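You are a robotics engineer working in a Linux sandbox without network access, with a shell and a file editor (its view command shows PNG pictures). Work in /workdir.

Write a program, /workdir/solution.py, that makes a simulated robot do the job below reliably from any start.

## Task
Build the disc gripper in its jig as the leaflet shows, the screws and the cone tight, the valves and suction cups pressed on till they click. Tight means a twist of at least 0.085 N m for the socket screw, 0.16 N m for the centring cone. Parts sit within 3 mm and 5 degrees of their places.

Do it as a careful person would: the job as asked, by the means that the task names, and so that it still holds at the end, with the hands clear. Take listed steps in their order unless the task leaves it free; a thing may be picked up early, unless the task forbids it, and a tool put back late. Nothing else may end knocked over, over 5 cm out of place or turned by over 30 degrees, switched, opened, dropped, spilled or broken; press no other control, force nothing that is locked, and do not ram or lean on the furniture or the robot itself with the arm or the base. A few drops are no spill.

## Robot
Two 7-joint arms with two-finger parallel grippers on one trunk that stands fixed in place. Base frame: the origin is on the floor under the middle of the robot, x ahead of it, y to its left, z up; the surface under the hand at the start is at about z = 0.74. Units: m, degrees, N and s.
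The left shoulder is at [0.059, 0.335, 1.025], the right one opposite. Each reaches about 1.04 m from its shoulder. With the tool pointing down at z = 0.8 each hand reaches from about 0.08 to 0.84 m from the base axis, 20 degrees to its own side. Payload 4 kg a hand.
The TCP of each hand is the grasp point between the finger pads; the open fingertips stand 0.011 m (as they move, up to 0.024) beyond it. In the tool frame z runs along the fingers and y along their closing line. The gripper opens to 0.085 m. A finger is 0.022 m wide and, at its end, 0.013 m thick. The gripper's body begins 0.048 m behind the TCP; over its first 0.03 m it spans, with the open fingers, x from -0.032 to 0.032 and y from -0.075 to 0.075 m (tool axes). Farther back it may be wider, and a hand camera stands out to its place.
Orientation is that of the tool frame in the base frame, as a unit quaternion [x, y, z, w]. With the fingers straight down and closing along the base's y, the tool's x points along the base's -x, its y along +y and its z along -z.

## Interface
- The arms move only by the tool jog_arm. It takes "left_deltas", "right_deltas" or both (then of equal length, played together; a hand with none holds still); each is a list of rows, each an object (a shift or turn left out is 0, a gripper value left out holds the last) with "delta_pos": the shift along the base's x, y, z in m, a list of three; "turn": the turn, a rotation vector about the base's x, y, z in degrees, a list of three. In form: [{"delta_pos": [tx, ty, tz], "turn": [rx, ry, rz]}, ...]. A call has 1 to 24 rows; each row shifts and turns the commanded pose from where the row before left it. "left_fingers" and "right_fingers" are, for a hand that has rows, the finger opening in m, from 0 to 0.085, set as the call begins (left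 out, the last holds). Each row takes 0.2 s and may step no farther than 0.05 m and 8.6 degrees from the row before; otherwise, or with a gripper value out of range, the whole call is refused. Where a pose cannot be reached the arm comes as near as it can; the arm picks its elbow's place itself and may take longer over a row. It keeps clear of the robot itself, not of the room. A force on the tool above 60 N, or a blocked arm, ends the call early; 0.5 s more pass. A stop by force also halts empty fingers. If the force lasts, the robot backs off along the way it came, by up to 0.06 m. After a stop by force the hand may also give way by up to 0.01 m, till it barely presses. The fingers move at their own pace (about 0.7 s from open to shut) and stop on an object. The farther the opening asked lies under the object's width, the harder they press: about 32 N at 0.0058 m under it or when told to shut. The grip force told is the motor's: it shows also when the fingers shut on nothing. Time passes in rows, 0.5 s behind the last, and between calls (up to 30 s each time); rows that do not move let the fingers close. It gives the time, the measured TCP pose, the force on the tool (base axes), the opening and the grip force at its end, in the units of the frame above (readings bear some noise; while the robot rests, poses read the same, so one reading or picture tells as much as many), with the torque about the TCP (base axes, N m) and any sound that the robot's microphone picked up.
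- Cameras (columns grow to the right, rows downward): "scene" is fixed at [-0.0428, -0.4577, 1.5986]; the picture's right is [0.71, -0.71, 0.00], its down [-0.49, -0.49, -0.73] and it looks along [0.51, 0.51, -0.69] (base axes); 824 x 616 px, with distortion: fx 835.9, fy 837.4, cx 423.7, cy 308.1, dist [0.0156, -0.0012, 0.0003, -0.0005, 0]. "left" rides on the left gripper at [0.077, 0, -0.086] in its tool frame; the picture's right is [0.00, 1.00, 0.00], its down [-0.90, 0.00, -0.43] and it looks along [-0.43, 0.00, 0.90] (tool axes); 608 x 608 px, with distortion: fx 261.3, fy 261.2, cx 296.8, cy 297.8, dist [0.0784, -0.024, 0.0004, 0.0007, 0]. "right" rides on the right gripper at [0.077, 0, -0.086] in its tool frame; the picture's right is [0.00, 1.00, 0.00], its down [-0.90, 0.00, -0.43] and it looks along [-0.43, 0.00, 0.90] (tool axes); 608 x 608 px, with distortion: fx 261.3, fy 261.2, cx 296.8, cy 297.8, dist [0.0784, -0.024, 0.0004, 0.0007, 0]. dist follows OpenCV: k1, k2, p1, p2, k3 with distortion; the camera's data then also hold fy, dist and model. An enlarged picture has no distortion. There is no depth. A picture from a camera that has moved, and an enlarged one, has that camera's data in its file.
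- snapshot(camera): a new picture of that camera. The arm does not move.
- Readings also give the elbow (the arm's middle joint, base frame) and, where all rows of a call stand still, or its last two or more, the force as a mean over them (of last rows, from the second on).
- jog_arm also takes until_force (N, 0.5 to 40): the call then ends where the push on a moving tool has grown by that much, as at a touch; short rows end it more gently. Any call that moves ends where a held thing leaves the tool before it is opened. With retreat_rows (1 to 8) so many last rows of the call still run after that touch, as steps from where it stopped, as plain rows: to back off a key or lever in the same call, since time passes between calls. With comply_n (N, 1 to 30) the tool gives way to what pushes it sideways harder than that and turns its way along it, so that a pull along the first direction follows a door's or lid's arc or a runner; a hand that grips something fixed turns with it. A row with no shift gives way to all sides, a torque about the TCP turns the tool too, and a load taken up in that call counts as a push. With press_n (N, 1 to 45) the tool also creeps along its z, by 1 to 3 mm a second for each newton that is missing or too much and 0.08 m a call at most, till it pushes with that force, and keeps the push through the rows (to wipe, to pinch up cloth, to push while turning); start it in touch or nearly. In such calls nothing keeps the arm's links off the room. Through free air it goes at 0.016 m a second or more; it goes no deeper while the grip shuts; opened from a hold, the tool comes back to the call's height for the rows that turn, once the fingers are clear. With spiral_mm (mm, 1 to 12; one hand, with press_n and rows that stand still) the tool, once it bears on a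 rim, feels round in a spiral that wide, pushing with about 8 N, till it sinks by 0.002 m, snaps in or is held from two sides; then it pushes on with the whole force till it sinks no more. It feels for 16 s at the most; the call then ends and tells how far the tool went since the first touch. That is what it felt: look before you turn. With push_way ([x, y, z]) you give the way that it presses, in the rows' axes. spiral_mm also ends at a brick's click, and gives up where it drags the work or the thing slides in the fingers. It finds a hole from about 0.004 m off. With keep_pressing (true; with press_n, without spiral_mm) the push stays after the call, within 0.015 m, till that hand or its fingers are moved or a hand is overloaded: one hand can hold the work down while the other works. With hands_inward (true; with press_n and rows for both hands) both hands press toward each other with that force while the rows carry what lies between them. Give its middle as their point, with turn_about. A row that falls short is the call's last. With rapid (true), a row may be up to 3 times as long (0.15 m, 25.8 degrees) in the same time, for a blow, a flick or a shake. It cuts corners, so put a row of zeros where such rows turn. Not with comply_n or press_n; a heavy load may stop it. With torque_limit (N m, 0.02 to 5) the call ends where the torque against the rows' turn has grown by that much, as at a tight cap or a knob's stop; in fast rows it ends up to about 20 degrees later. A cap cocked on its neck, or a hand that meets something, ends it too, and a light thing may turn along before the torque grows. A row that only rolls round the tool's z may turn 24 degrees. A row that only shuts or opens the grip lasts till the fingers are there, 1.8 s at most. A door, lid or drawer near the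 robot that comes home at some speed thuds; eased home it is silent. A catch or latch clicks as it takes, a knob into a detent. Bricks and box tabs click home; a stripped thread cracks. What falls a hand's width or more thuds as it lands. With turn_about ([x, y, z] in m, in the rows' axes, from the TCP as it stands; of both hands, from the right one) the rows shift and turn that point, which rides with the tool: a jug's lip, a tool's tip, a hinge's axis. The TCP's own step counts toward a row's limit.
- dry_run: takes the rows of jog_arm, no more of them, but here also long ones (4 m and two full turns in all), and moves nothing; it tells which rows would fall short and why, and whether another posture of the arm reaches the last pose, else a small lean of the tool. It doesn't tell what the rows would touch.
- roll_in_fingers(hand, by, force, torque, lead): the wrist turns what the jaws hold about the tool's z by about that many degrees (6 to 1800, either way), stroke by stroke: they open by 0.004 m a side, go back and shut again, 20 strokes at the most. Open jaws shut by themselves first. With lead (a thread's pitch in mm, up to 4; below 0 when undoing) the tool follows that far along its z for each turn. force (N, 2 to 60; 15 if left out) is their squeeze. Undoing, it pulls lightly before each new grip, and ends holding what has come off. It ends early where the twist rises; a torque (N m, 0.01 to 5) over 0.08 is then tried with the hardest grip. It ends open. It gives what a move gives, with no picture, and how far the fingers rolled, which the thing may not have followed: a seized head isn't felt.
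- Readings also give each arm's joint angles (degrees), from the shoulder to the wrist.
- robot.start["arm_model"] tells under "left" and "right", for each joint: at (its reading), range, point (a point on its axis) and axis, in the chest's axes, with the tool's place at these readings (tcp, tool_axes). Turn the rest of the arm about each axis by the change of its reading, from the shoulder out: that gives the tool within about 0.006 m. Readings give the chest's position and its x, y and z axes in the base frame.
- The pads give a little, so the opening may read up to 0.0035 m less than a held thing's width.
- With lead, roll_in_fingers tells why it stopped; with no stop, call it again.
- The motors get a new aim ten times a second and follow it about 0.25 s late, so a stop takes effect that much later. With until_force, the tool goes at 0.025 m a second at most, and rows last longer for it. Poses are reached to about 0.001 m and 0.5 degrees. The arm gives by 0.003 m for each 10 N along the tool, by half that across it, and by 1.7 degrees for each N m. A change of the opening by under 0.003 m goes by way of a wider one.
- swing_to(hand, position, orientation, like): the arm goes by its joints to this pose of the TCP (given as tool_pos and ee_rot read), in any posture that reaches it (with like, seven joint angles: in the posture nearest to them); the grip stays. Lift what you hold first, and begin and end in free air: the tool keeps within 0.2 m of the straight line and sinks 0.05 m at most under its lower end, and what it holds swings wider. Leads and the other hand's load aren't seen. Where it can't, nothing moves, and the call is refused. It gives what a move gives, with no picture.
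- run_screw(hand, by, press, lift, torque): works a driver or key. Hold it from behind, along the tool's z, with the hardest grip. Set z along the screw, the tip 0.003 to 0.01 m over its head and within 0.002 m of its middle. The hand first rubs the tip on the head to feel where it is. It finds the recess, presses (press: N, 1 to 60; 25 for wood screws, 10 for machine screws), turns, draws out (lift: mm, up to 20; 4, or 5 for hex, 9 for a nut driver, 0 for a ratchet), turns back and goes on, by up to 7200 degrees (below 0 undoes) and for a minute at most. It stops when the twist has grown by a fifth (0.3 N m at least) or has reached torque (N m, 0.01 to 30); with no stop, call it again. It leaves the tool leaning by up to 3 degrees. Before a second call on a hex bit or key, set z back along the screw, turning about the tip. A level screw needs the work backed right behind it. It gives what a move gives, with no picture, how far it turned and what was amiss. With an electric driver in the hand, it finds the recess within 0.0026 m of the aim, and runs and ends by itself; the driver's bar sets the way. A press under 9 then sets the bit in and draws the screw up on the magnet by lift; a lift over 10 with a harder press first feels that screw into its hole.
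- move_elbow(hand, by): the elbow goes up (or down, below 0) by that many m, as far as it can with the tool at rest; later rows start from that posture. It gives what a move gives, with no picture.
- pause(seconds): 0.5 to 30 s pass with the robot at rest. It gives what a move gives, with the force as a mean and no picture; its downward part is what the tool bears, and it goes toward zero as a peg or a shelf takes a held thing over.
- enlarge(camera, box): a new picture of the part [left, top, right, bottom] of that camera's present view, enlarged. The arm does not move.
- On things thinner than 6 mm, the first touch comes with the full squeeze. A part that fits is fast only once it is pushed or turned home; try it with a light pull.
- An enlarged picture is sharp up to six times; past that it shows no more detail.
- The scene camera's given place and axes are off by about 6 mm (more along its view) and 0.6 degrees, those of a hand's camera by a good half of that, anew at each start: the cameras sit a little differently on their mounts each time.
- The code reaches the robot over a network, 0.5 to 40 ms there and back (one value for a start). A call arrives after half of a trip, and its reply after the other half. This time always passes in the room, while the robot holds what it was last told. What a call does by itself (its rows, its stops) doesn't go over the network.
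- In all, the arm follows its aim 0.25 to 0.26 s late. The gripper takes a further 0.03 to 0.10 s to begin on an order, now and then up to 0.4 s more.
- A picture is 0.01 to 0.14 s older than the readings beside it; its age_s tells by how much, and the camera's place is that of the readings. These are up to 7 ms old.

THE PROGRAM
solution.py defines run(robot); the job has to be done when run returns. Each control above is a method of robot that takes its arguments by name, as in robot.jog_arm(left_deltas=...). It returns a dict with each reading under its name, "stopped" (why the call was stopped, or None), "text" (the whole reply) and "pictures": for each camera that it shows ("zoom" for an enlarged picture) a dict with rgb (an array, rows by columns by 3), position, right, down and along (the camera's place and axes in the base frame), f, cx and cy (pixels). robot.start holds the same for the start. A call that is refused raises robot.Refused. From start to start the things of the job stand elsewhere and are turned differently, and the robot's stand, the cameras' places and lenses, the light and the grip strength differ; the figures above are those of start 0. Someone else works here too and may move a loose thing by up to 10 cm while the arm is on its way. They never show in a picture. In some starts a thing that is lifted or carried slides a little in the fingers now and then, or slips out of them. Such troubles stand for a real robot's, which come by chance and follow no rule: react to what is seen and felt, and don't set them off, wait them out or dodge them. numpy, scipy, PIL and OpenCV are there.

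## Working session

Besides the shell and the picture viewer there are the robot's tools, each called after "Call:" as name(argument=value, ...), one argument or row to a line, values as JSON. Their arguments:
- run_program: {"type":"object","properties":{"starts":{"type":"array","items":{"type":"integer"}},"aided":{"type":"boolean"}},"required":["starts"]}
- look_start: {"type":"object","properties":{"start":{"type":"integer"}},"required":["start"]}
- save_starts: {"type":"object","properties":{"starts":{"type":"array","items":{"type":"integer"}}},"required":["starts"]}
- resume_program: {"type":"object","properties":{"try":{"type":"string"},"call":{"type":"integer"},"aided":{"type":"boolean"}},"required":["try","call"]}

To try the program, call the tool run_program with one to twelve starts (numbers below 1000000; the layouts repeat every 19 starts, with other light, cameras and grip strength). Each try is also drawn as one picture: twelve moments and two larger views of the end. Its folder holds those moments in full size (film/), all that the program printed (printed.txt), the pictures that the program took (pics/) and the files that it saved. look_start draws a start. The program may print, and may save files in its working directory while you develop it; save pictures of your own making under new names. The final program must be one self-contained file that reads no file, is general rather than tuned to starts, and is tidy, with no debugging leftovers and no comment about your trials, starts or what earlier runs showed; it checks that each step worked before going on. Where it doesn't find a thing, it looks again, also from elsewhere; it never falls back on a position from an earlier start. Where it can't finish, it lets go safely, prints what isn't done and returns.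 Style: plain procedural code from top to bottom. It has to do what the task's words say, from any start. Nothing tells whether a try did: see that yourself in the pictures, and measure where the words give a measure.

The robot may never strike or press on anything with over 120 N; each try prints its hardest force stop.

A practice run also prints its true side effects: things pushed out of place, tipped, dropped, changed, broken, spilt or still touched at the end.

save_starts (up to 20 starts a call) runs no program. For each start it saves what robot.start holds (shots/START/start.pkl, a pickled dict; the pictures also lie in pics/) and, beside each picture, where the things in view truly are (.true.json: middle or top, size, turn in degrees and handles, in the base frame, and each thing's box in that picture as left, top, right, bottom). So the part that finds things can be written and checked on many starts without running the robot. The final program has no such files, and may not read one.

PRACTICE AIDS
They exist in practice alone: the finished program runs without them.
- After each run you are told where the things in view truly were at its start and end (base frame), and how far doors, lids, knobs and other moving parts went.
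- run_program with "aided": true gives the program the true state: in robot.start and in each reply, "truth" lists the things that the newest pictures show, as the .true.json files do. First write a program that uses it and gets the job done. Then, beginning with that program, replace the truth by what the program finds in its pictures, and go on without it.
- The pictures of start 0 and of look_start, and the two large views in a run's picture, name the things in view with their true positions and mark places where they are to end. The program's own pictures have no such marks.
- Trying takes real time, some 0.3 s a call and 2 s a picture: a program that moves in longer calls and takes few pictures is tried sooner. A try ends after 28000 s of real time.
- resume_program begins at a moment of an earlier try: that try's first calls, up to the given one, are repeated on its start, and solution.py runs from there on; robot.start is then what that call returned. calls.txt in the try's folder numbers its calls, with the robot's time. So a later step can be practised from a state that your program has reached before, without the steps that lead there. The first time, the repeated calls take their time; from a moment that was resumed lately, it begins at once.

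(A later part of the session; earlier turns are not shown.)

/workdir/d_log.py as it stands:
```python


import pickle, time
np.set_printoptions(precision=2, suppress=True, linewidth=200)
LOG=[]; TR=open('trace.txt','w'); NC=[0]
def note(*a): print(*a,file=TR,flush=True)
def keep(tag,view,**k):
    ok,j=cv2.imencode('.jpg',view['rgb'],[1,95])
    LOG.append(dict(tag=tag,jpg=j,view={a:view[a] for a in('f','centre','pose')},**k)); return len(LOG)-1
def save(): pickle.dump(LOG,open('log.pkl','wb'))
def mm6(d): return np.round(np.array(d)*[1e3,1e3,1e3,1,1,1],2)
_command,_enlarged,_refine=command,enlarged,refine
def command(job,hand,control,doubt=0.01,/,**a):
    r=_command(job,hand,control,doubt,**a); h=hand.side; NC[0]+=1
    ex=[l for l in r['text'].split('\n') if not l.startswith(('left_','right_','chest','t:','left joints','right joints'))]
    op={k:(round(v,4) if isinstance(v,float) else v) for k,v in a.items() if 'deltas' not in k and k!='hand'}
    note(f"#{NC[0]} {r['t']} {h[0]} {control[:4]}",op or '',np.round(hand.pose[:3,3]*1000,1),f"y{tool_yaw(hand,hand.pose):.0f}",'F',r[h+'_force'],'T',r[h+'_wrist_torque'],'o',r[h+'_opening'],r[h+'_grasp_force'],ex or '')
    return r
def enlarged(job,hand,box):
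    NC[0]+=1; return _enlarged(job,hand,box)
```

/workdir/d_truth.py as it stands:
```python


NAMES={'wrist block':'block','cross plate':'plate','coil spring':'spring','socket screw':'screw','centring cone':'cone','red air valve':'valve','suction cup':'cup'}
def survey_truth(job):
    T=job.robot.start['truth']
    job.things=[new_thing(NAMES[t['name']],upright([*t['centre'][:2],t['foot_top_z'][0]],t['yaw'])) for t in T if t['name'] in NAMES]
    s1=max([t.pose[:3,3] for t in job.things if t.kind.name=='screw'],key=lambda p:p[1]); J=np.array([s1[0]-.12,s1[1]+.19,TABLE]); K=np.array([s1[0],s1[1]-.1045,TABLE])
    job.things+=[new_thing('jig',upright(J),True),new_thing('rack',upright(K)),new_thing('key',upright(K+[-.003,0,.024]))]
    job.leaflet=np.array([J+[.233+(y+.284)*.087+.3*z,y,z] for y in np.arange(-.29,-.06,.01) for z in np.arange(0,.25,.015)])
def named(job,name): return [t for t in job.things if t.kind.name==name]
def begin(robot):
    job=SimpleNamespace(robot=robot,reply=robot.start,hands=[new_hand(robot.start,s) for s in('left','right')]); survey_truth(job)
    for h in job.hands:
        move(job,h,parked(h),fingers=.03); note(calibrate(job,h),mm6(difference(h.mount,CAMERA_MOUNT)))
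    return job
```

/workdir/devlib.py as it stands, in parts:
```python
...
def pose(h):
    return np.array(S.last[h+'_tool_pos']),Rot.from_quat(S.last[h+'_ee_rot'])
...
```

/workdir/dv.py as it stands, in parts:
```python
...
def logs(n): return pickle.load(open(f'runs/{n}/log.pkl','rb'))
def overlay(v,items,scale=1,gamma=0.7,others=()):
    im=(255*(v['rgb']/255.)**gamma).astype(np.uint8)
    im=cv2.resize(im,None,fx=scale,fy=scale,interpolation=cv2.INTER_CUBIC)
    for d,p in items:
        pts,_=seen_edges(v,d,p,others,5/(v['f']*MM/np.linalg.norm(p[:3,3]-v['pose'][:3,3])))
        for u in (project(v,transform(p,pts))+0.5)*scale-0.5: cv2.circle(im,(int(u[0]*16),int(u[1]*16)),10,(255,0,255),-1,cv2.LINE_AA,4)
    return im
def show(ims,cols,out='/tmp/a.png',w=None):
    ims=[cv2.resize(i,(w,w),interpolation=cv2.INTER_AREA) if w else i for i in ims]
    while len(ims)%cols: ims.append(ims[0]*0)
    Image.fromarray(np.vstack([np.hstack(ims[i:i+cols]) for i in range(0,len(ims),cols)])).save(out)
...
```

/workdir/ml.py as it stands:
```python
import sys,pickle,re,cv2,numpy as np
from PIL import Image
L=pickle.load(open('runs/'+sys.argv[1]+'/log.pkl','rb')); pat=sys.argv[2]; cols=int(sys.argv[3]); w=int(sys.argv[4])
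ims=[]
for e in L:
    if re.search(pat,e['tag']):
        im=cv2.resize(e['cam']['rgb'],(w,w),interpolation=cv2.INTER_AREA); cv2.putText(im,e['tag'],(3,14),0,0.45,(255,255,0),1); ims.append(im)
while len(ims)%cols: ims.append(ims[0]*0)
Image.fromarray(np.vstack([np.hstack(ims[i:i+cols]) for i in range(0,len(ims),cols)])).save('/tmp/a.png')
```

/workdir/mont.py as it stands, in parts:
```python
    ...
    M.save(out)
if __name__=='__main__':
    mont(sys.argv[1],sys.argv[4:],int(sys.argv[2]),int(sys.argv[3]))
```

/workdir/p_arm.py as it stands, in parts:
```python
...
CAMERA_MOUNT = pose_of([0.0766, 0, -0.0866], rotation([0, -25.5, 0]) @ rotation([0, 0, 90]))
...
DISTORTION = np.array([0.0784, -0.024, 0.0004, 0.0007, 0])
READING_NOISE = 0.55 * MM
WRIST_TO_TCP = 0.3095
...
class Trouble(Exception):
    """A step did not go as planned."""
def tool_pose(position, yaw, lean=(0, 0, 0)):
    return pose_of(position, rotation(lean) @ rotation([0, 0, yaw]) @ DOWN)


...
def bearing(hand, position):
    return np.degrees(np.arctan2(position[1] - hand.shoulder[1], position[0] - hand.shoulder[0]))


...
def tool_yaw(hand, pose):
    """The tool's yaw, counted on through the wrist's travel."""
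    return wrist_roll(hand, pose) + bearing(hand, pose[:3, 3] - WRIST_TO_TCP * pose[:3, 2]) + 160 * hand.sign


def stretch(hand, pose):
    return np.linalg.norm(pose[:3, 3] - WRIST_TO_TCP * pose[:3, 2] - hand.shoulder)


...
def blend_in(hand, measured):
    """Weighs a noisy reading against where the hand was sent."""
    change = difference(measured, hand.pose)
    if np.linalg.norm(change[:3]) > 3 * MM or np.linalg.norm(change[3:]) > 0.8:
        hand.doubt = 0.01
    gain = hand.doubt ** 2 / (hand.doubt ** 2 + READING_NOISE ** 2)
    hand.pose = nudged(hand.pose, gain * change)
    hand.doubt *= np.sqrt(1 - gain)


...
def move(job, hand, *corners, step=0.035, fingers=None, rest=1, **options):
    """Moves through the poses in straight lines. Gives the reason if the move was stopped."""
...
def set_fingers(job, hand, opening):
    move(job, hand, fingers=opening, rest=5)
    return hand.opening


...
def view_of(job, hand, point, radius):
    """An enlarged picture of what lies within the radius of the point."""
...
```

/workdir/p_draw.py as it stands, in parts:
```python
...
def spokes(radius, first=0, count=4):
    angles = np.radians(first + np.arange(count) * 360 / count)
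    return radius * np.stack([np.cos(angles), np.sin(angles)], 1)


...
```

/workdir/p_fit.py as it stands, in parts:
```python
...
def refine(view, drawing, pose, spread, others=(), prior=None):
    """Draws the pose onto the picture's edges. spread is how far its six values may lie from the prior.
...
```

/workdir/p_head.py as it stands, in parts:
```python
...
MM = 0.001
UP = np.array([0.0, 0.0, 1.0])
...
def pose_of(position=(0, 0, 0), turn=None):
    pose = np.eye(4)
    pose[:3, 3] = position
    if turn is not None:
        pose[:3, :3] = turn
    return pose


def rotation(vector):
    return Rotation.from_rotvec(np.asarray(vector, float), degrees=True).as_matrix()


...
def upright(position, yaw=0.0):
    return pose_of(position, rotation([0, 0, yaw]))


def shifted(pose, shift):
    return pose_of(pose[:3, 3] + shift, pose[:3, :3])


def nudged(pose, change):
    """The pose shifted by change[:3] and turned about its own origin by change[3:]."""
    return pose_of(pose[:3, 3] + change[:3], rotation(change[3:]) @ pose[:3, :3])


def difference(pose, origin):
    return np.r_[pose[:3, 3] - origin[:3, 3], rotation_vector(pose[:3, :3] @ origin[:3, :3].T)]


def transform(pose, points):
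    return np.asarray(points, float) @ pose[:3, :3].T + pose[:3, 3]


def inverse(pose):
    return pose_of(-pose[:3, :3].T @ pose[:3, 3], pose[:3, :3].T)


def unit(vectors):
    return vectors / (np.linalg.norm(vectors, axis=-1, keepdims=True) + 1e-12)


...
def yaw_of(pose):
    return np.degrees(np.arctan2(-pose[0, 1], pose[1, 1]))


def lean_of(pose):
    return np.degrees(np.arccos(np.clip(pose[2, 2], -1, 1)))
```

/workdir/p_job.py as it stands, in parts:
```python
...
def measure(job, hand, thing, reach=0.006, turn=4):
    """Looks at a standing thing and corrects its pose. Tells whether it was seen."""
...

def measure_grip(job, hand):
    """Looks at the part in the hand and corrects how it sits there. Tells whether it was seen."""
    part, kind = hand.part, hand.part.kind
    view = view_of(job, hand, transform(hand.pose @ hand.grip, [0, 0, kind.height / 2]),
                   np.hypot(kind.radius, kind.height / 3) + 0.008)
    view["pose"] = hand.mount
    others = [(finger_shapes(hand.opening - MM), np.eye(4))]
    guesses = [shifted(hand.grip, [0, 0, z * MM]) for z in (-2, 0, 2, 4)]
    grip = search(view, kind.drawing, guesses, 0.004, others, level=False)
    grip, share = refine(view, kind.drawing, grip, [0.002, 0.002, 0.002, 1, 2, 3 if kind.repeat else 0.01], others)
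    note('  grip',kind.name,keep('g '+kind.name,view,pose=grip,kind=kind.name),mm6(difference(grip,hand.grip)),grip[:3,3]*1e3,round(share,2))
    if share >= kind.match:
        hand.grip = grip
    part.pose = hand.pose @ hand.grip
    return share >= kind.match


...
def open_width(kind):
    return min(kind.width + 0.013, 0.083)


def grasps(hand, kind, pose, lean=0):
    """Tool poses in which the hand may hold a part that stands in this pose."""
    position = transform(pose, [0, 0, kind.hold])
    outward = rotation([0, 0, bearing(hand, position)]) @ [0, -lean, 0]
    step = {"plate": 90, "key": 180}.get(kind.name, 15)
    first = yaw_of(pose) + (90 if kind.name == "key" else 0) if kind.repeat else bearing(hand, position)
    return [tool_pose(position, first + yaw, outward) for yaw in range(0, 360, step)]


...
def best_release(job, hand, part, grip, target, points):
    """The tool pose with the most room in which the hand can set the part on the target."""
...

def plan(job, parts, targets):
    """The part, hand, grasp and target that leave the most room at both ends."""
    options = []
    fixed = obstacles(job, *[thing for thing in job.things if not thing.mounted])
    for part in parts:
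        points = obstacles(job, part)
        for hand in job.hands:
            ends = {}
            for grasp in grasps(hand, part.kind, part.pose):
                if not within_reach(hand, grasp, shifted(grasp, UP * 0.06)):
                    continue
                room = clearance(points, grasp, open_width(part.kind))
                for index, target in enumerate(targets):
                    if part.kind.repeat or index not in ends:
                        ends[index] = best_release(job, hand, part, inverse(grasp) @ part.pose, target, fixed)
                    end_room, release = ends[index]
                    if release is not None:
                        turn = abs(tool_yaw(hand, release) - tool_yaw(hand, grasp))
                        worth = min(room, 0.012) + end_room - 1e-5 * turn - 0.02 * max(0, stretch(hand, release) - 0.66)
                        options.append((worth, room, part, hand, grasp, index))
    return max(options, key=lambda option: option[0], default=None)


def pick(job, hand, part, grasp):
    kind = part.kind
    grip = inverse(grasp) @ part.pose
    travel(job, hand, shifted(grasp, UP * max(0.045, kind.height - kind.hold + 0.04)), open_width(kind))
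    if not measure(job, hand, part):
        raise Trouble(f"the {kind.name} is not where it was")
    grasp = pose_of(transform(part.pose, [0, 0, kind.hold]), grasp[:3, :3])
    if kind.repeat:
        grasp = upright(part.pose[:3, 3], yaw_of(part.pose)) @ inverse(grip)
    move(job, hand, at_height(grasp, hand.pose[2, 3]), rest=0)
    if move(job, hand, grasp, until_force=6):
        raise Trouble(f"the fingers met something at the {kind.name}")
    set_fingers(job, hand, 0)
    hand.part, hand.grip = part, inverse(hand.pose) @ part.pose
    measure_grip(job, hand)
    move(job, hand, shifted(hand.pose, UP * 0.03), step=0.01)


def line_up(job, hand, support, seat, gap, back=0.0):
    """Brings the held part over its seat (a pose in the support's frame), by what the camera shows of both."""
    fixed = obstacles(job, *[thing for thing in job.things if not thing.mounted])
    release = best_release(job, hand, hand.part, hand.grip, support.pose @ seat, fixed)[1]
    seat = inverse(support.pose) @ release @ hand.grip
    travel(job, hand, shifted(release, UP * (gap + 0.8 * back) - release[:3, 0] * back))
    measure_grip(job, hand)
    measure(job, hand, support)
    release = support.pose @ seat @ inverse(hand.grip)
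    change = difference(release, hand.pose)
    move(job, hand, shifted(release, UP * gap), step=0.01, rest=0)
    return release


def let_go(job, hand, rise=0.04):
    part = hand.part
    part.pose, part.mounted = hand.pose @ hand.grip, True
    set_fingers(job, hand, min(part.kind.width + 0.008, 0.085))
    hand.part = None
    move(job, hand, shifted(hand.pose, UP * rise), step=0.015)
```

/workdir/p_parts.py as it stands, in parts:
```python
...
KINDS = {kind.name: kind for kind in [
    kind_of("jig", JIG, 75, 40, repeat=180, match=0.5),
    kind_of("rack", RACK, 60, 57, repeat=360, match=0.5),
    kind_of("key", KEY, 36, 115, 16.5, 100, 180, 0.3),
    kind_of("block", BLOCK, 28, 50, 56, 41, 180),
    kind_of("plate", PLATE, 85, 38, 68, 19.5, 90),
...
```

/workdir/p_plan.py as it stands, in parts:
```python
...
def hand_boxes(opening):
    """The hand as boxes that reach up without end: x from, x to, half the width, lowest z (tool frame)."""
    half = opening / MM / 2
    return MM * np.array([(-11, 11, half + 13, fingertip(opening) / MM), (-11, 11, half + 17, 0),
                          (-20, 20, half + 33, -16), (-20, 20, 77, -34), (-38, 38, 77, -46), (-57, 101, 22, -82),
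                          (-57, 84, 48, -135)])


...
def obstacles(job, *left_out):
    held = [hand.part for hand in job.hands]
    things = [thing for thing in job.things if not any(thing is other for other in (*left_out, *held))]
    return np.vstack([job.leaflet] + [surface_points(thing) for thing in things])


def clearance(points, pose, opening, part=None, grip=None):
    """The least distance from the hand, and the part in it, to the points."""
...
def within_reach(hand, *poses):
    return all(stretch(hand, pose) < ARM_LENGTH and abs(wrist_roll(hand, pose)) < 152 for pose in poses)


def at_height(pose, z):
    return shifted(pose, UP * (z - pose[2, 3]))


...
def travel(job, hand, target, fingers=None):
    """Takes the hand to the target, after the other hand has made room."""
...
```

```bash
cd /workdir; cat > sv.py <<'E'
# sv.py RUN i j k ... : show logged views with overlay
exec(open('dv.py').read()); exec(open('p_parts.py').read())
def vw(e): return dict(e['view'],rgb=cv2.imdecode(e['jpg'],1))
if __name__=='__main__':
    L=logs(sys.argv[1]); ims=[]; idx=[int(a) for a in sys.argv[2:]]
    for i in idx:
        e=L[i]; im=overlay(vw(e),[(KINDS[e['kind']].drawing,e['pose'])] if 'pose' in e else []); cv2.putText(im,f"{i} {e['tag']}",(3,20),0,.7,(255,255,0),2); ims.append(im)
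    c=min(len(idx),3 if len(idx)<7 else 4); show(ims,c,w=400 if c==3 else 330 if c==4 else 560)
E
cut -c1-260 runs/012_start10/trace.txt; python3 sv.py 012_start10 3 7 8 12 13 14
```

```text
#1 3.0 l jog_ {'left_fingers': 0.03} [329.4 470.6 980.5] y75 F [-0.4, -0.5, -0.5] T [-0.03, 0.01, 0.0] o 0.03 0.0 
#2 4.5 l jog_ {'left_fingers': 0.03} [329.5 470.5 980.5] y75 F [0.1, -0.4, -0.2] T [-0.01, 0.01, 0.0] o 0.03 0.0 
True [ 0.08 -0.97  3.09  0.27  0.13 -0.37]
#4 7.7 r jog_ {'right_fingers': 0.03} [ 330.  -469.9  980.8] y-75 F [0.3, 0.6, -0.4] T [0.01, 0.0, 0.01] o 0.0302 0.0 
#5 9.2 r jog_ {'right_fingers': 0.03} [ 330.1 -469.8  980.9] y-75 F [0.1, -0.1, 0.5] T [-0.01, 0.01, -0.01] o 0.0302 0.0 
True [-0.29 -1.99 -4.41  0.06  0.03 -0.06]
== block 0.039042319319225256
#7 14.5 l jog_ {'left_fingers': 0.069} [476.6 161.5 829.2] y222 F [-0.5, 0.2, 0.1] T [-0.04, 0.04, 0.04] o 0.0691 0.1 
  measure block 0 [ 1.24  0.5   0.19 -0.1   0.08  0.06] [477.24 162.5  740.19] 0.93
#9 15.8 l jog_  [476.9 162.9 829.5] y222 F [1.2, 0.4, 0.4] T [0.0, 0.02, 0.0] o 0.0691 0.0 
#10 18.5 l jog_ {'until_force': 6} [477.1 162.5 780.6] y222 F [-0.6, 0.2, 0.2] T [0.01, 0.02, -0.01] o 0.0691 0.2 
#11 20.4 l jog_ {'left_fingers': 0.0} [477.1 162.5 780.4] y222 F [-0.4, 0.3, -0.4] T [-0.02, 0.01, -0.01] o 0.0559 38.1 
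  grip block 1 [-0.7  -0.1   0.37 -0.12  0.11 -0.12] [-0.59  0.11 40.58] 0.93
#13 22.5 l jog_  [477.1 162.9 810.2] y222 F [-0.2, -0.5, -1.5] T [-0.01, -0.05, 0.0] o 0.0559 38.6 
#14 25.9 l jog_  [442.6  -5.2 858.2] y225 F [0.5, -0.3, -2.3] T [-0.02, 0.03, 0.01] o 0.0559 38.2 
  grip block 2 [-0.02 -0.02 -0.    0.03 -0.03 -0.02] [-0.6   0.09 40.58] 0.89
  measure jig 3 [ 1.02  1.03  0.8   0.01  0.12 -0.09] [469.02  21.03 740.8 ] 0.66
#17 29.2 l jog_  [469.5  21.  829.1] y225 F [0.2, 0.6, -1.7] T [-0.01, 0.0, -0.01] o 0.0559 38.6 
#18 31.6 l jog_ {'until_force': 8} [469.6  21.  803.6] y225 F [-2.8, 0.2, 4.2] T [0.08, 0.0, 0.0] o 0.0559 38.9 
  depth left [-0.01 -0.34 -1.75 -0.14 -0.05 -0.01]
#19 34.5 l jog_ {'left_fingers': 0.064} [469.7  21.  803.9] y225 F [-0.3, -0.2, -0.1] T [0.02, -0.01, 0.0] o 0.0642 0.0 
#20 36.0 l jog_  [470.2  21.1 843.8] y225 F [0.2, -0.5, 0.7] T [-0.02, -0.02, -0.01] o 0.0642 0.1 
  measure block 4 [-0.69 -0.1   2.98  0.12 -0.07  0.06] [468.41  20.49 766.03] 0.95
== plate 0.04101608280938719
#22 42.5 l jog_  [328.7 469.6 978.7] y75 F [0.6, -0.6, -0.1] T [-0.03, 0.02, 0.0] o 0.0642 0.1 
#23 46.6 r jog_ {'right_fingers': 0.081} [591.9 -30.7 817.5] y10 F [-1.2, 0.3, 0.4] T [-0.01, 0.03, 0.03] o 0.0811 0.1 
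  measure plate 5 [ 1.49 -0.86 -0.   -0.07 -0.04  0.01] [593.49 -30.86 740.  ] 0.9
#25 49.6 r jog_  [592.9 -31.  818.1] y10 F [-0.4, 0.4, -0.1] T [0.03, -0.02, -0.04] o 0.0811 0.1 
#26 52.6 r jog_ {'until_force': 6} [591.3 -29.1 758.2] y10 F [-0.3, 0.1, -0.8] T [-0.01, -0.01, 0.01] o 0.0811 0.0 
#27 54.6 r jog_ {'right_fingers': 0.0} [591.3 -29.1 758.4] y10 F [0.3, 0.4, -1.0] T [-0.12, 0.02, 0.01] o 0.0678 38.5 
  grip plate 6 [ 2.23  2.07  1.21 -0.23  0.18  0.02] [ 0.33 -0.08 19.57] 0.81
#29 57.7 r jog_  [592.2 -29.9 788.8] y10 F [-0.4, -0.8, -1.9] T [0.0, 0.02, -0.01] o 0.0678 38.8 
#30 61.2 r jog_  [510.1  20.  876.2] y-0 F [0.1, 0.2, -2.4] T [0.0, 0.02, 0.01] o 0.0678 38.7 
  grip plate 7 [-0.07  0.03  0.02 -0.07 -0.05 -0.03] [ 0.26 -0.05 19.59] 0.82
  measure block 8 [ 0.56  0.22 -2.12 -0.02 -0.05 -0.14] [468.97  20.71 763.91] 0.98
#33 65.2 r jog_  [468.7  20.7 841.6] y-0 F [0.5, 0.6, -2.1] T [-0.01, -0.01, -0.01] o 0.0678 38.4 
#34 67.4 r jog_ {'until_force': 8} [469.   20.8 820.4] y-0 F [-1.1, -1.5, 3.1] T [-0.01, 0.06, 0.01] o 0.0678 38.6 
  depth left [-0.11  0.   -1.1   0.1  -0.05  0.1 ]
#35 69.5 r jog_ {'right_fingers': 0.076} [469.1  20.9 820.8] y-0 F [0.2, 0.2, 0.6] T [0.01, 0.05, 0.01] o 0.0762 0.0 
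#36 71.0 r jog_  [469.2  21.3 860.3] y-0 F [-0.1, 0.3, 0.2] T [-0.01, -0.06, 0.0] o 0.0762 0.0 
  measure plate 9 [ 0.29 -0.03  1.9  -0.01  0.    0.04] [469.14  20.74 802.71] 0.89
== screw 0.006334509380616787
#38 80.2 r jog_ {'right_fingers': 0.023} [ 554.2 -116.1  871.6] y-170 F [0.7, 0.5, -0.5] T [0.0, -0.01, -0.02] o 0.0233 0.1 
#39 83.0 r jog_ {'right_fingers': 0.023} [ 588.1 -170.4  844.8] y-238 F [-0.1, -0.1, 0.3] T [0.01, 0.0, 0.01] o 0.0233 0.0 
  measure screw 10 [-0.32  0.89 -1.62 -0.    0.   -0.  ] [ 587.68 -169.11  762.38] 0.85
#41 83.9 r jog_  [ 587.6 -169.   844.6] y-238 F [0.7, 0.5, 1.0] T [-0.02, 0.02, -0.04] o 0.0233 0.1 
#42 86.4 r jog_ {'until_force': 6} [ 588.  -169.4  797.9] y-238 F [0.5, 0.0, 1.3] T [0.01, -0.01, 0.01] o 0.0233 0.1 
#43 88.3 r jog_ {'right_fingers': 0.0} [ 588.2 -169.6  797.7] y-238 F [-0.3, 0.3, 0.2] T [0.0, 0.02, 0.0] o 0.0094 38.5 
  grip screw 11 [-1.32 -0.11  2.28 -0.   -0.62  0.  ] [-2.04  0.11 37.62] 0.78
#45 90.2 r jog_  [ 588.1 -169.9  828. ] y-238 F [0.9, 0.4, -1.5] T [0.03, -0.01, -0.01] o 0.0094 38.3 
#46 94.9 r jog_  [467.4   1.6 857.8] y-268 F [-0.2, 0.3, 1.2] T [0.01, -0.03, -0.01] o 0.0094 38.4 
  grip screw 12 [-0.32 -0.01  0.67  0.16  0.54 -0.  ] [-2.37  0.1  38.29] 0.77
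  measure plate 13 [-0.61 -0.55 -0.78 -0.06  0.02  0.07] [468.53  20.19 801.94] 0.68
#49 98.4 r jog_  [468.1  -1.1 858.9] y-268 F [0.5, -0.1, -0.2] T [0.04, -0.01, 0.0] o 0.0094 39.2 
#50 100.4 r jog_ {'until_force': 5} [469.4  -0.3 844.7] y-269 F [-0.1, -0.8, 1.1] T [-0.03, 0.01, -0.02] o 0.0094 38.9 ["stopped in row 7 (right hand): the force on the tool changed by as much as was asked; the commanded pose now lies on the row's line, as far
  depth left [ 0.7   0.76  4.45 -0.15 -0.3  -0.48]
#51 102.1 r jog_ {'right_fingers': 0.018} [469.7  -0.8 844.6] y-269 F [0.9, 0.0, -0.5] T [-0.03, 0.04, 0.02] o 0.0179 0.1 
#52 103.6 r jog_  [469.   -1.2 874.9] y-269 F [0.2, -0.5, -1.1] T [-0.02, 0.02, -0.01] o 0.0179 0.0 
  measure screw 14 [ 0.06  7.22  1.44  0.    0.   -0.  ] [469.52   9.07 807.82] 0.25
== screw -0.008806425817430429
#54 109.8 r jog_ {'right_fingers': 0.023} [ 581.7 -195.4  884.4] y-103 F [0.7, 0.0, 0.6] T [-0.01, 0.02, -0.02] o 0.023 0.0 
#55 111.1 r jog_ {'right_fingers': 0.023} [ 588.3 -209.9  844.9] y-92 F [0.9, -0.8, -1.0] T [-0.02, -0.01, -0.03] o 0.023 0.0 
  measure screw 15 [ 0.76 -0.21 -1.75  0.03 -0.   -0.  ] [ 588.76 -210.21  762.25] 0.77
#57 112.0 r jog_  [ 588.4 -210.3  844.6] y-92 F [-0.5, 0.8, 0.1] T [0.01, 0.01, 0.0] o 0.023 0.0 
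#58 114.7 r jog_ {'until_force': 6} [ 590.4 -208.   802.1] y-92 F [-0.1, -0.8, 1.2] T [-0.02, 0.01, 0.03] o 0.023 0.1 ["stopped in row 3 (right hand): the force on the tool changed by as much as was asked; the commanded pose now lies on the row's line, as far 
```

View /tmp/a.png

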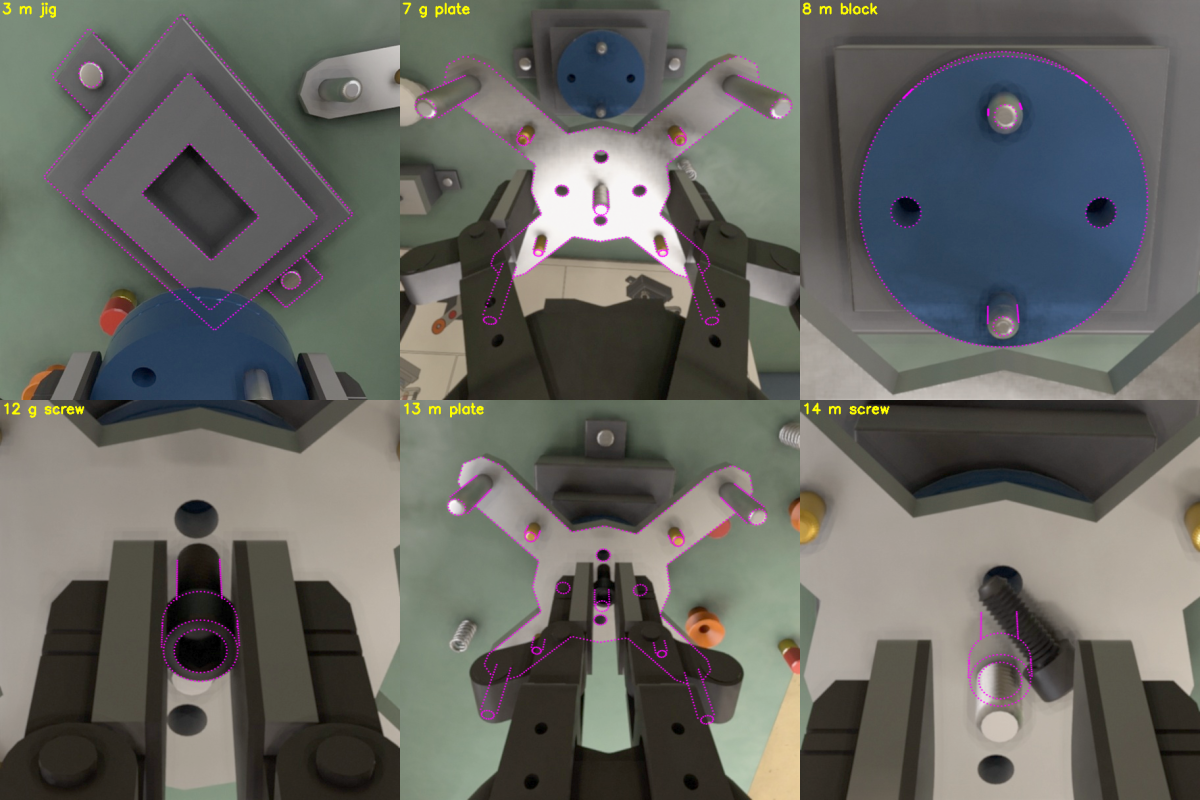

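```bash
cd /workdir; grep -o '"stopped.*' runs/012_start10/trace.txt | head -1; ls runs/012_start10/film; sed -n 56,60p runs/012_start10/calls.txt | cut -c1-200; python3 ml.py 007_start10 'hand (0|-90) 0.0(85|15)' 3 500
```

```text
"stopped in row 7 (right hand): the force on the tool changed by as much as was asked; the commanded pose now lies on the row's line, as far along as the tool got"]
00_0s.png
01_8s.png
02_20s.png
03_26s.png
04_43s.png
05_50s.png
06_65s.png
07_71s.png
08_86s.png
09_95s.png
10_110s.png
11_115s.png
56 111.1 s enlarge
57 112.0 s jog_arm
58 114.7 s jog_arm
```

View /tmp/a.png

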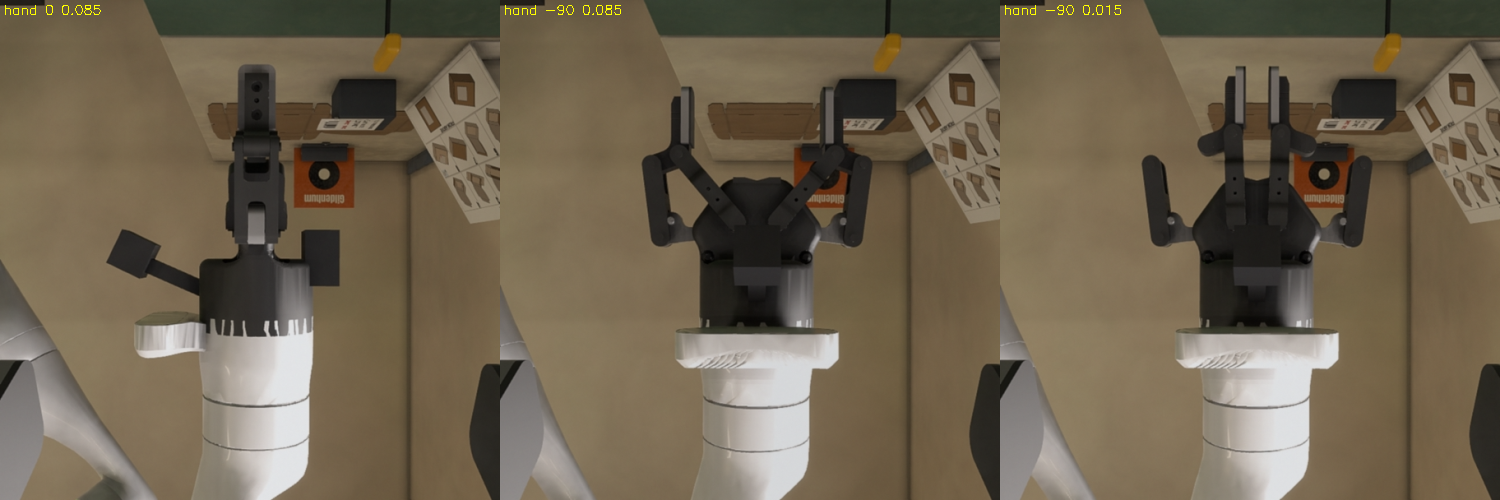

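```bash
cd /workdir; python3 - <<'E'
import re
def sub(f,a,b):
    s=open(f).read(); assert a in s,(f,a); open(f,'w').write(s.replace(a,b))
sub('p_plan.py','''(-20, 20, 77, -34), (-38, 38, 77, -46), (-57, 101, 22, -82),
                          (-57, 84, 48, -135)])''','''(-20, 20, 77, -34), (-32, 32, 77, -46), (-57, 101, 22, -76),
                          (-38, 38, 77, -76), (-57, 84, 48, -135)])''')
sub('p_arm.py','''    if np.linalg.norm(change[:3]) > 3 * MM or np.linalg.norm(change[3:]) > 0.8:
        hand.doubt = 0.01
    gain = hand.doubt ** 2 / (hand.doubt ** 2 + READING_NOISE ** 2)
    hand.pose = nudged(hand.pose, gain * change)
    hand.doubt *= np.sqrt(1 - gain)
''','''    if np.linalg.norm(change[:3]) > 4.5 * MM or np.linalg.norm(change[3:]) > 0.8:
        hand.doubt = 0.01
    if hand.doubt > READING_NOISE:
        gain = hand.doubt ** 2 / (hand.doubt ** 2 + READING_NOISE ** 2)
        hand.pose = nudged(hand.pose, gain * change)
        hand.doubt *= np.sqrt(1 - gain)
''')
sub('p_arm.py','READING_NOISE = 0.55 * MM','READING_NOISE = 0.7 * MM')
sub('p_job.py','''def grasps(hand, kind, pose, lean=0):
    """Tool poses in which the hand may hold a part that stands in this pose."""
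    position = transform(pose, [0, 0, kind.hold])
    outward = rotation([0, 0, bearing(hand, position)]) @ [0, -lean, 0]
    step = {"plate": 90, "key": 180}.get(kind.name, 15)
    first = yaw_of(pose) + (90 if kind.name == "key" else 0) if kind.repeat else bearing(hand, position)
    return [tool_pose(position, first + yaw, outward) for yaw in range(0, 360, step)]
''','''def grasps(kind, pose, lean):
    """Tool poses in which a hand may hold a part that stands in this pose, leaning about its closing line."""
    pinch = transform(pose, [0, 0, kind.hold - 0.014 + (0.0015 if lean else 0)])
    first, step = {"plate": (0, 90), "key": (90, 180)}.get(kind.name, (0, 15))
    return [tool_pose(pinch, yaw_of(pose) + yaw) @ pose_of(turn=rotation([0, lean, 0])) @ pose_of([0, 0, -0.014])
            for yaw in range(first, 360, step)]
''')
s=open('p_job.py').read()
a=s.index('def plan(job'); b=s.index('def line_up')
s=s[:a]+'''def plan(job, parts, targets):
    """The part, hand, grasp and target that leave the most room at both ends."""
    options = []
    fixed = obstacles(job, *[thing for thing in job.things if not thing.mounted])
    for lean in (0, 12, -12, 24, -24):
        for part in parts:
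            points = obstacles(job, part)
            for hand in job.hands:
                ends = {}
                for grasp in grasps(part.kind, part.pose, lean):
                    if not within_reach(hand, grasp, shifted(grasp, UP * 0.06)):
                        continue
                    room = clearance(points, grasp, open_width(part.kind))
                    for index, target in enumerate(targets):
                        if part.kind.repeat or index not in ends:
                            ends[index] = best_release(job, hand, part, inverse(grasp) @ part.pose, target, fixed)
                        end_room, release = ends[index]
                        if release is not None:
                            turn = abs(tool_yaw(hand, release) - tool_yaw(hand, grasp))
                            worth = (min(room, 0.003) + 0.2 * min(room, 0.015) + end_room - 3e-6 * turn - 1e-4 * abs(lean)
                                     - 0.02 * max(0, stretch(hand, release) - 0.66))
                            options.append((worth, room, part, hand, grasp, index))
        if any(option[0] > 0.006 for option in options):
            break
    return max(options, key=lambda option: option[0], default=None)


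def pick(job, hand, part, grasp):
    kind = part.kind
    grip = inverse(grasp) @ upright(part.pose[:3, 3], yaw_of(part.pose))
    travel(job, hand, shifted(grasp, UP * 0.045), open_width(kind))
    floor = part.pose[2, 3]
    if not measure(job, hand, part):
        raise Trouble(f"the {kind.name} is not where it was")
    grasp = upright(part.pose[:3, 3], yaw_of(part.pose)) @ inverse(grip)
    move(job, hand, at_height(grasp, hand.pose[2, 3]), rest=0)
    if move(job, hand, grasp, until_force=6):
        raise Trouble(f"the fingers met something at the {kind.name}")
    set_fingers(job, hand, 0)
    hand.part, hand.grip = part, grip
    measure_grip(job, hand, settled=False)
    move(job, hand, shifted(hand.pose, UP * 0.03), step=0.01)


'''+s[b:]
s=s.replace('def measure_grip(job, hand):','def measure_grip(job, hand, settled=True):')
s=s.replace('''    grip, share = refine(view, kind.drawing, grip, [0.002, 0.002, 0.002, 1, 2, 3 if kind.repeat else 0.01], others)
''','''    grip, share = refine(view, kind.drawing, grip, [0.002, 0.002, 0.002, 1, 2, 3 if kind.repeat else 0.01], others)
    note('   free',grip[:3,3]*1e3,round(share,2))
    if kind.radius < 0.015:
        sight = unit(transform(grip, [0, 0, kind.height / 2]) - hand.mount[:3, 3])
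        axis = 0 if settled else 2
        grip = shifted(grip, sight * (hand.grip[axis, 3] - grip[axis, 3]) / sight[axis])
''')
open('p_job.py','w').write(s)
sub('d_log.py',"op={k","ex=[l.replace('the force on the tool changed by as much as was asked; the commanded pose now lies on the row\\'s line, as far along as the tool got','TOUCH') for l in ex]\n    op={k")
sub('d_log.py',"'F',r[h+'_force']","'e',np.round((np.array(r[h+'_tool_pos'])-hand.pose[:3,3])*1e3,1),'F',r[h+'_force']")
sub('d_truth.py',"job.things+=","for t in job.things: t.pose[2,3]=round(t.pose[2,3],3)\n    job.things+=")
E
cat > e3.py <<'E'
def lower(job,hand,rel,gap,force,entry=None):
    s=move(job,hand,shifted(hand.pose,-UP*(gap+.003)),step=.003,until_force=force)
    note('  depth left',mm6(difference(hand.pose,rel)))
    if entry and hand.pose[2,3]-rel[2,3]>entry:
        measure_grip(job,hand)
        move(job,hand,rest=3,press_n=8,spiral_mm=3,push_way=[0,0,-1]); note('  depth left',mm6(difference(hand.pose,rel))); measure_grip(job,hand)
def fetch(job,name,support,seats):
    _,room,part,hand,grasp,i=plan(job,[t for t in named(job,name) if not t.mounted],[support.pose@s for s in seats]); note('==',name,room,round(180-lean_of(grasp)))
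    pick(job,hand,part,grasp); return hand,part,seats.pop(i)
def run(robot):
    try:
        job=begin(robot); jig=named(job,'jig')[0]
        hand,block,seat=fetch(job,'block',jig,[upright([0,0,.025],90)])
        rel=line_up(job,hand,jig,seat,.024,.035); lower(job,hand,rel,.024,8,.008); let_go(job,hand); measure(job,hand,block)
        hand,plate,seat=fetch(job,'plate',block,[upright([0,0,.038])])
        rel=line_up(job,hand,block,seat,.02,.04); lower(job,hand,rel,.02,8,.006); let_go(job,hand); measure(job,hand,plate)
        holes=[inverse(plate.pose)@block.pose@upright([s*.019,0,.038]) for s in(-1,1)]
        holes=[upright([*min(spokes(.019),key=lambda a:np.linalg.norm(a-h[:2,3])),0]) for h in holes]
        for _ in range(2):
            hand,screw,seat=fetch(job,'screw',plate,holes)
            rel=line_up(job,hand,plate,seat,.016); lower(job,hand,rel,.016,4,.004); let_go(job,hand,.03); measure(job,hand,screw)
        key=named(job,'key')[0]
        hand,key,seat=fetch(job,'key',screw,[upright([0,0,.03])])
        move(job,hand,shifted(hand.pose,UP*.03)); measure_grip(job,hand)
        keep('keytip',view_of(job,hand,transform(hand.pose@hand.grip,[0,0,.02]),.02))
        o=job.hands[0]; P=transform(hand.pose@hand.grip,[0,0,.06])
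        T=tool_pose([0,0,0],-90+360,[-55,0,0]); move(job,o,tool_pose([.45,.3,1.0],270)); move(job,o,shifted(T,P-transform(T@CAMERA_MOUNT,[0,0,.4]))); keep('keyside',view_of(job,o,P,.08),tool=hand.pose)
    finally: save()
E
python3 build.py p_head.py p_draw.py p_parts.py p_fit.py p_arm.py d_log.py p_plan.py p_job.py d_truth.py e3.py; python3 -c "import ast;ast.parse(open('solution.py').read())"
```

```text
(no output)
```

Call:
run_program(
  starts=[10],
  aided=true,
)

```text
start 10: the program crashed; ended at 118 s after 60 calls; force stops 0; side effects: none; picture: runs/013_start10/film.png
truly, at the start (base frame, m): wrist block middle [0.476, 0.162, 0.765], turned -93.0 degrees; cross plate middle [0.592, -0.03, 0.759], turned 10.0 degrees; coil spring middle [0.379, 0.167, 0.751], turned 126.0 degrees; coil spring middle [0.569, 0.106, 0.751], turned 91.0 degrees; coil spring middle [0.45, -0.183, 0.751], turned 14.0 degrees; coil spring middle [0.357, -0.048, 0.751], turned -161.0 degrees; socket screw middle [0.588, -0.17, 0.775], turned -90.0 degrees; socket screw middle [0.588, -0.21, 0.775], turned -90.0 degrees; centring cone middle [0.497, -0.145, 0.764], turned 86.0 degrees; red air valve middle [0.442, 0.311, 0.752], turned -28.0 degrees; red air valve middle [0.398, 0.005, 0.752], turned -98.0 degrees; red air valve middle [0.511, 0.254, 0.752], turned 5.0 degrees; red air valve middle [0.315, 0.116, 0.752], turned 109.0 degrees; suction cup middle [0.341, -0.169, 0.751], turned -125.0 degrees; suction cup middle [0.39, 0.089, 0.751], turned -171.0 degrees; suction cup middle [0.397, -0.174, 0.751], turned -63.0 degrees
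truly, at the end (base frame, m): wrist block middle [0.468, 0.02, 0.79], turned -90.0 degrees; cross plate middle [0.468, 0.019, 0.822], turned 0.0 degrees; coil spring middle [0.379, 0.167, 0.751], turned 126.0 degrees; coil spring middle [0.569, 0.106, 0.751], turned 91.0 degrees; coil spring middle [0.357, -0.048, 0.751], turned -161.0 degrees; socket screw middle [0.468, 0.039, 0.811], turned 90.0 degrees; socket screw middle [0.588, -0.21, 0.775], turned -90.0 degrees; centring cone middle [0.497, -0.145, 0.764], turned 86.0 degrees; red air valve middle [0.442, 0.311, 0.752], turned -28.0 degrees; red air valve middle [0.398, 0.005, 0.752], turned -98.0 degrees; red air valve middle [0.511, 0.254, 0.752], turned 5.0 degrees; red air valve middle [0.315, 0.116, 0.752], turned 109.0 degrees; suction cup middle [0.341, -0.169, 0.751], turned -125.0 degrees; suction cup middle [0.39, 0.089, 0.751], turned -171.0 degrees; suction cup middle [0.397, -0.174, 0.751], turned -63.0 degrees; suction cup middle [0.336, -0.001, 0.751], turned -5.0 degrees
Traceback (most recent call last):
  File "solution.py", line 856, in run
    hand,screw,seat=fetch(job,'screw',plate,holes)
                    ~~~~~^^^^^^^^^^^^^^^^^^^^^^^^^
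  File "solution.py", line 845, in fetch
    pick(job,hand,part,grasp); return hand,part,seats.pop(i)
    ~~~~^^^^^^^^^^^^^^^^^^^^^
  File "solution.py", line 788, in pick
    raise Trouble(f"the {kind.name} is not where it was")
<run_path>.Trouble: the screw is not where it was
```

```bash
cd /workdir; sed -n '/== screw/,$p' runs/013_start10/trace.txt | cut -c1-230; python3 sv.py 013_start10 12 14 15
```

```text
== screw 0.006334509380616787 0
#38 76.8 r jog_ {'right_fingers': 0.023} [ 586.9 -171.   844.6] y-90 e [-0.1 -0.1 -0. ] F [0.4, -0.8, 0.0] T [-0.01, 0.0, -0.01] o 0.0233 0.0 
  measure screw 10 [-0.84 -1.98 -2.47  0.03 -0.    0.  ] [ 587.16 -171.98  761.53] 0.72
#40 77.7 r jog_  [ 587.2 -172.   844.6] y-90 e [ 0.8  0.6 -0.6] F [-0.4, 0.6, -0.2] T [0.01, 0.01, 0.01] o 0.0233 0.0 
#41 80.3 r jog_ {'until_force': 6} [ 587.8 -170.8  797.1] y-90 e [ 0.5  1.  -0.4] F [0.5, -1.0, 0.8] T [0.01, 0.01, 0.02] o 0.0233 0.2 
#42 82.0 r jog_ {'right_fingers': 0.0} [ 587.8 -170.8  797.1] y-90 e [ 0.6  1.  -0.4] F [-0.3, 0.2, 1.0] T [-0.03, -0.01, -0.03] o 0.0095 39.1 
   free [ 0.63  0.06 34.4 ] 0.81
  grip screw 11 [-0.43  0.09  0.    0.01  0.97  0.  ] [-0.43  0.09 36.  ] 0.81
#44 83.9 r jog_  [ 587.8 -170.8  827.1] y-90 e [-0.3 -1.2  0.1] F [-0.7, -0.1, -0.1] T [0.01, 0.02, 0.01] o 0.0095 38.8 
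#45 90.0 r jog_  [492.4  -5.6 897.3] y-235 e [ 0.1 -0.2  0.1] F [-1.1, -0.5, 0.8] T [0.03, 0.03, 0.0] o 0.0095 39.1 
#46 92.4 r jog_  [468.6  39.9 855.3] y-270 e [-0.  0. -0.] F [0.2, -0.3, 0.4] T [0.02, -0.03, 0.02] o 0.0095 38.5 
   free [-2.36  0.3  37.91] 0.74
  grip screw 12 [ 0.    0.16 -0.98 -0.51 -0.75 -0.  ] [-0.43  0.25 35.02] 0.74
  measure plate 13 [ 0.64  1.43  0.    0.02 -0.04  0.11] [468.39  22.05 802.56] 0.89
#49 96.0 r jog_  [467.9  39.6 854.5] y-270 e [-0.2 -0.9  0.9] F [0.9, 0.3, 0.4] T [0.02, 0.0, -0.02] o 0.0095 39.1 
#50 97.8 r jog_ {'until_force': 4} [468.4  38.3 844.2] y-270 e [ 0. -0.  0.] F [0.0, 0.7, 0.0] T [-0.02, 0.02, 0.01] o 0.0095 38.7 ['stopped in row 6 (right hand): TOUCH']
  depth left [ 0.21 -2.24  6.61 -0.05  0.22 -0.18]
   free [-2.    0.3  37.45] 0.76
  grip screw 14 [ 0.    0.02  0.07 -0.15  0.06  0.  ] [-0.43  0.26 35.09] 0.76
#52 101.4 r jog_ {'press_n': 8, 'spiral_mm': 3, 'push_way': [0, 0, -1]} [468.8  39.7 834.2] y-270 e [ 0.  0. -0.] F [-0.8, 0.2, 0.7] T [-0.02, 0.02, 0.01] o 0.0095 38.5 ['the right tool went since the first touch: [-0.0001, 0.0013
  depth left [ 0.61 -0.85 -3.3  -0.46  0.62 -0.35]
   free [ 0.97 -0.19 34.95] 0.82
  grip screw 15 [ 0.   -0.42  1.99  1.28  0.6   0.01] [-0.43 -0.16 37.08] 0.82
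#54 103.3 r jog_ {'right_fingers': 0.018} [468.8  39.7 834.2] y-270 e [ 0.1  0.  -0. ] F [-0.9, 1.4, 1.2] T [0.02, -0.01, 0.01] o 0.0176 0.1 
#55 104.8 r jog_  [468.8  39.7 864.2] y-270 e [-0.6  1.7 -0.4] F [0.1, 0.8, -0.4] T [0.01, 0.0, 0.01] o 0.0176 0.1 
  measure screw 16 [ 0.14 -1.72  1.58 -0.01  0.01 -0.  ] [469.09  38.19 798.74] 0.86
== screw 0.005834498294822083 12
#57 111.0 r jog_  [ 334.6 -439.8  973.9] y-86 e [-0.1 -0.   0. ] F [-0.4, -1.3, -0.6] T [0.07, -0.02, 0.01] o 0.0176 0.0 
#58 112.1 r jog_  [ 327.4 -470.2  980.3] y-75 e [ 0.9  0.1 -0.4] F [-0.9, 0.7, 0.3] T [0.02, 0.03, -0.01] o 0.0176 0.1 
#59 117.5 l jog_ {'left_fingers': 0.023} [ 587.3 -207.2  847. ] y90 e [-0. -0.  0.] F [-0.3, 0.7, 0.0] T [-0.01, -0.06, 0.01] o 0.0236 0.0 
  measure screw 17 [-0.23  1.68 -1.43 -0.   -0.    0.  ] [ 587.77 -208.32  762.57] 0.37
```

View /tmp/a.png

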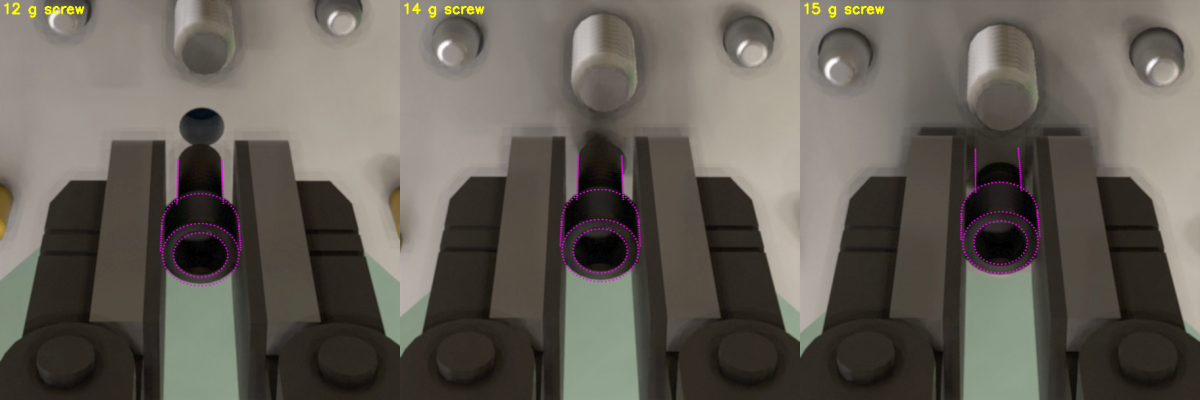

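```bash
cd /workdir; grep -o "the right tool went.*" runs/013_start10/trace.txt; python3 sv.py 013_start10 10 17 16
```

```text
the right tool went since the first touch: [-0.0001, 0.0013, -0.0091]', 'stopped in row 3 (right hand): it sank and bears again, or is held from two sides; the commanded pose is now the measured one']
```

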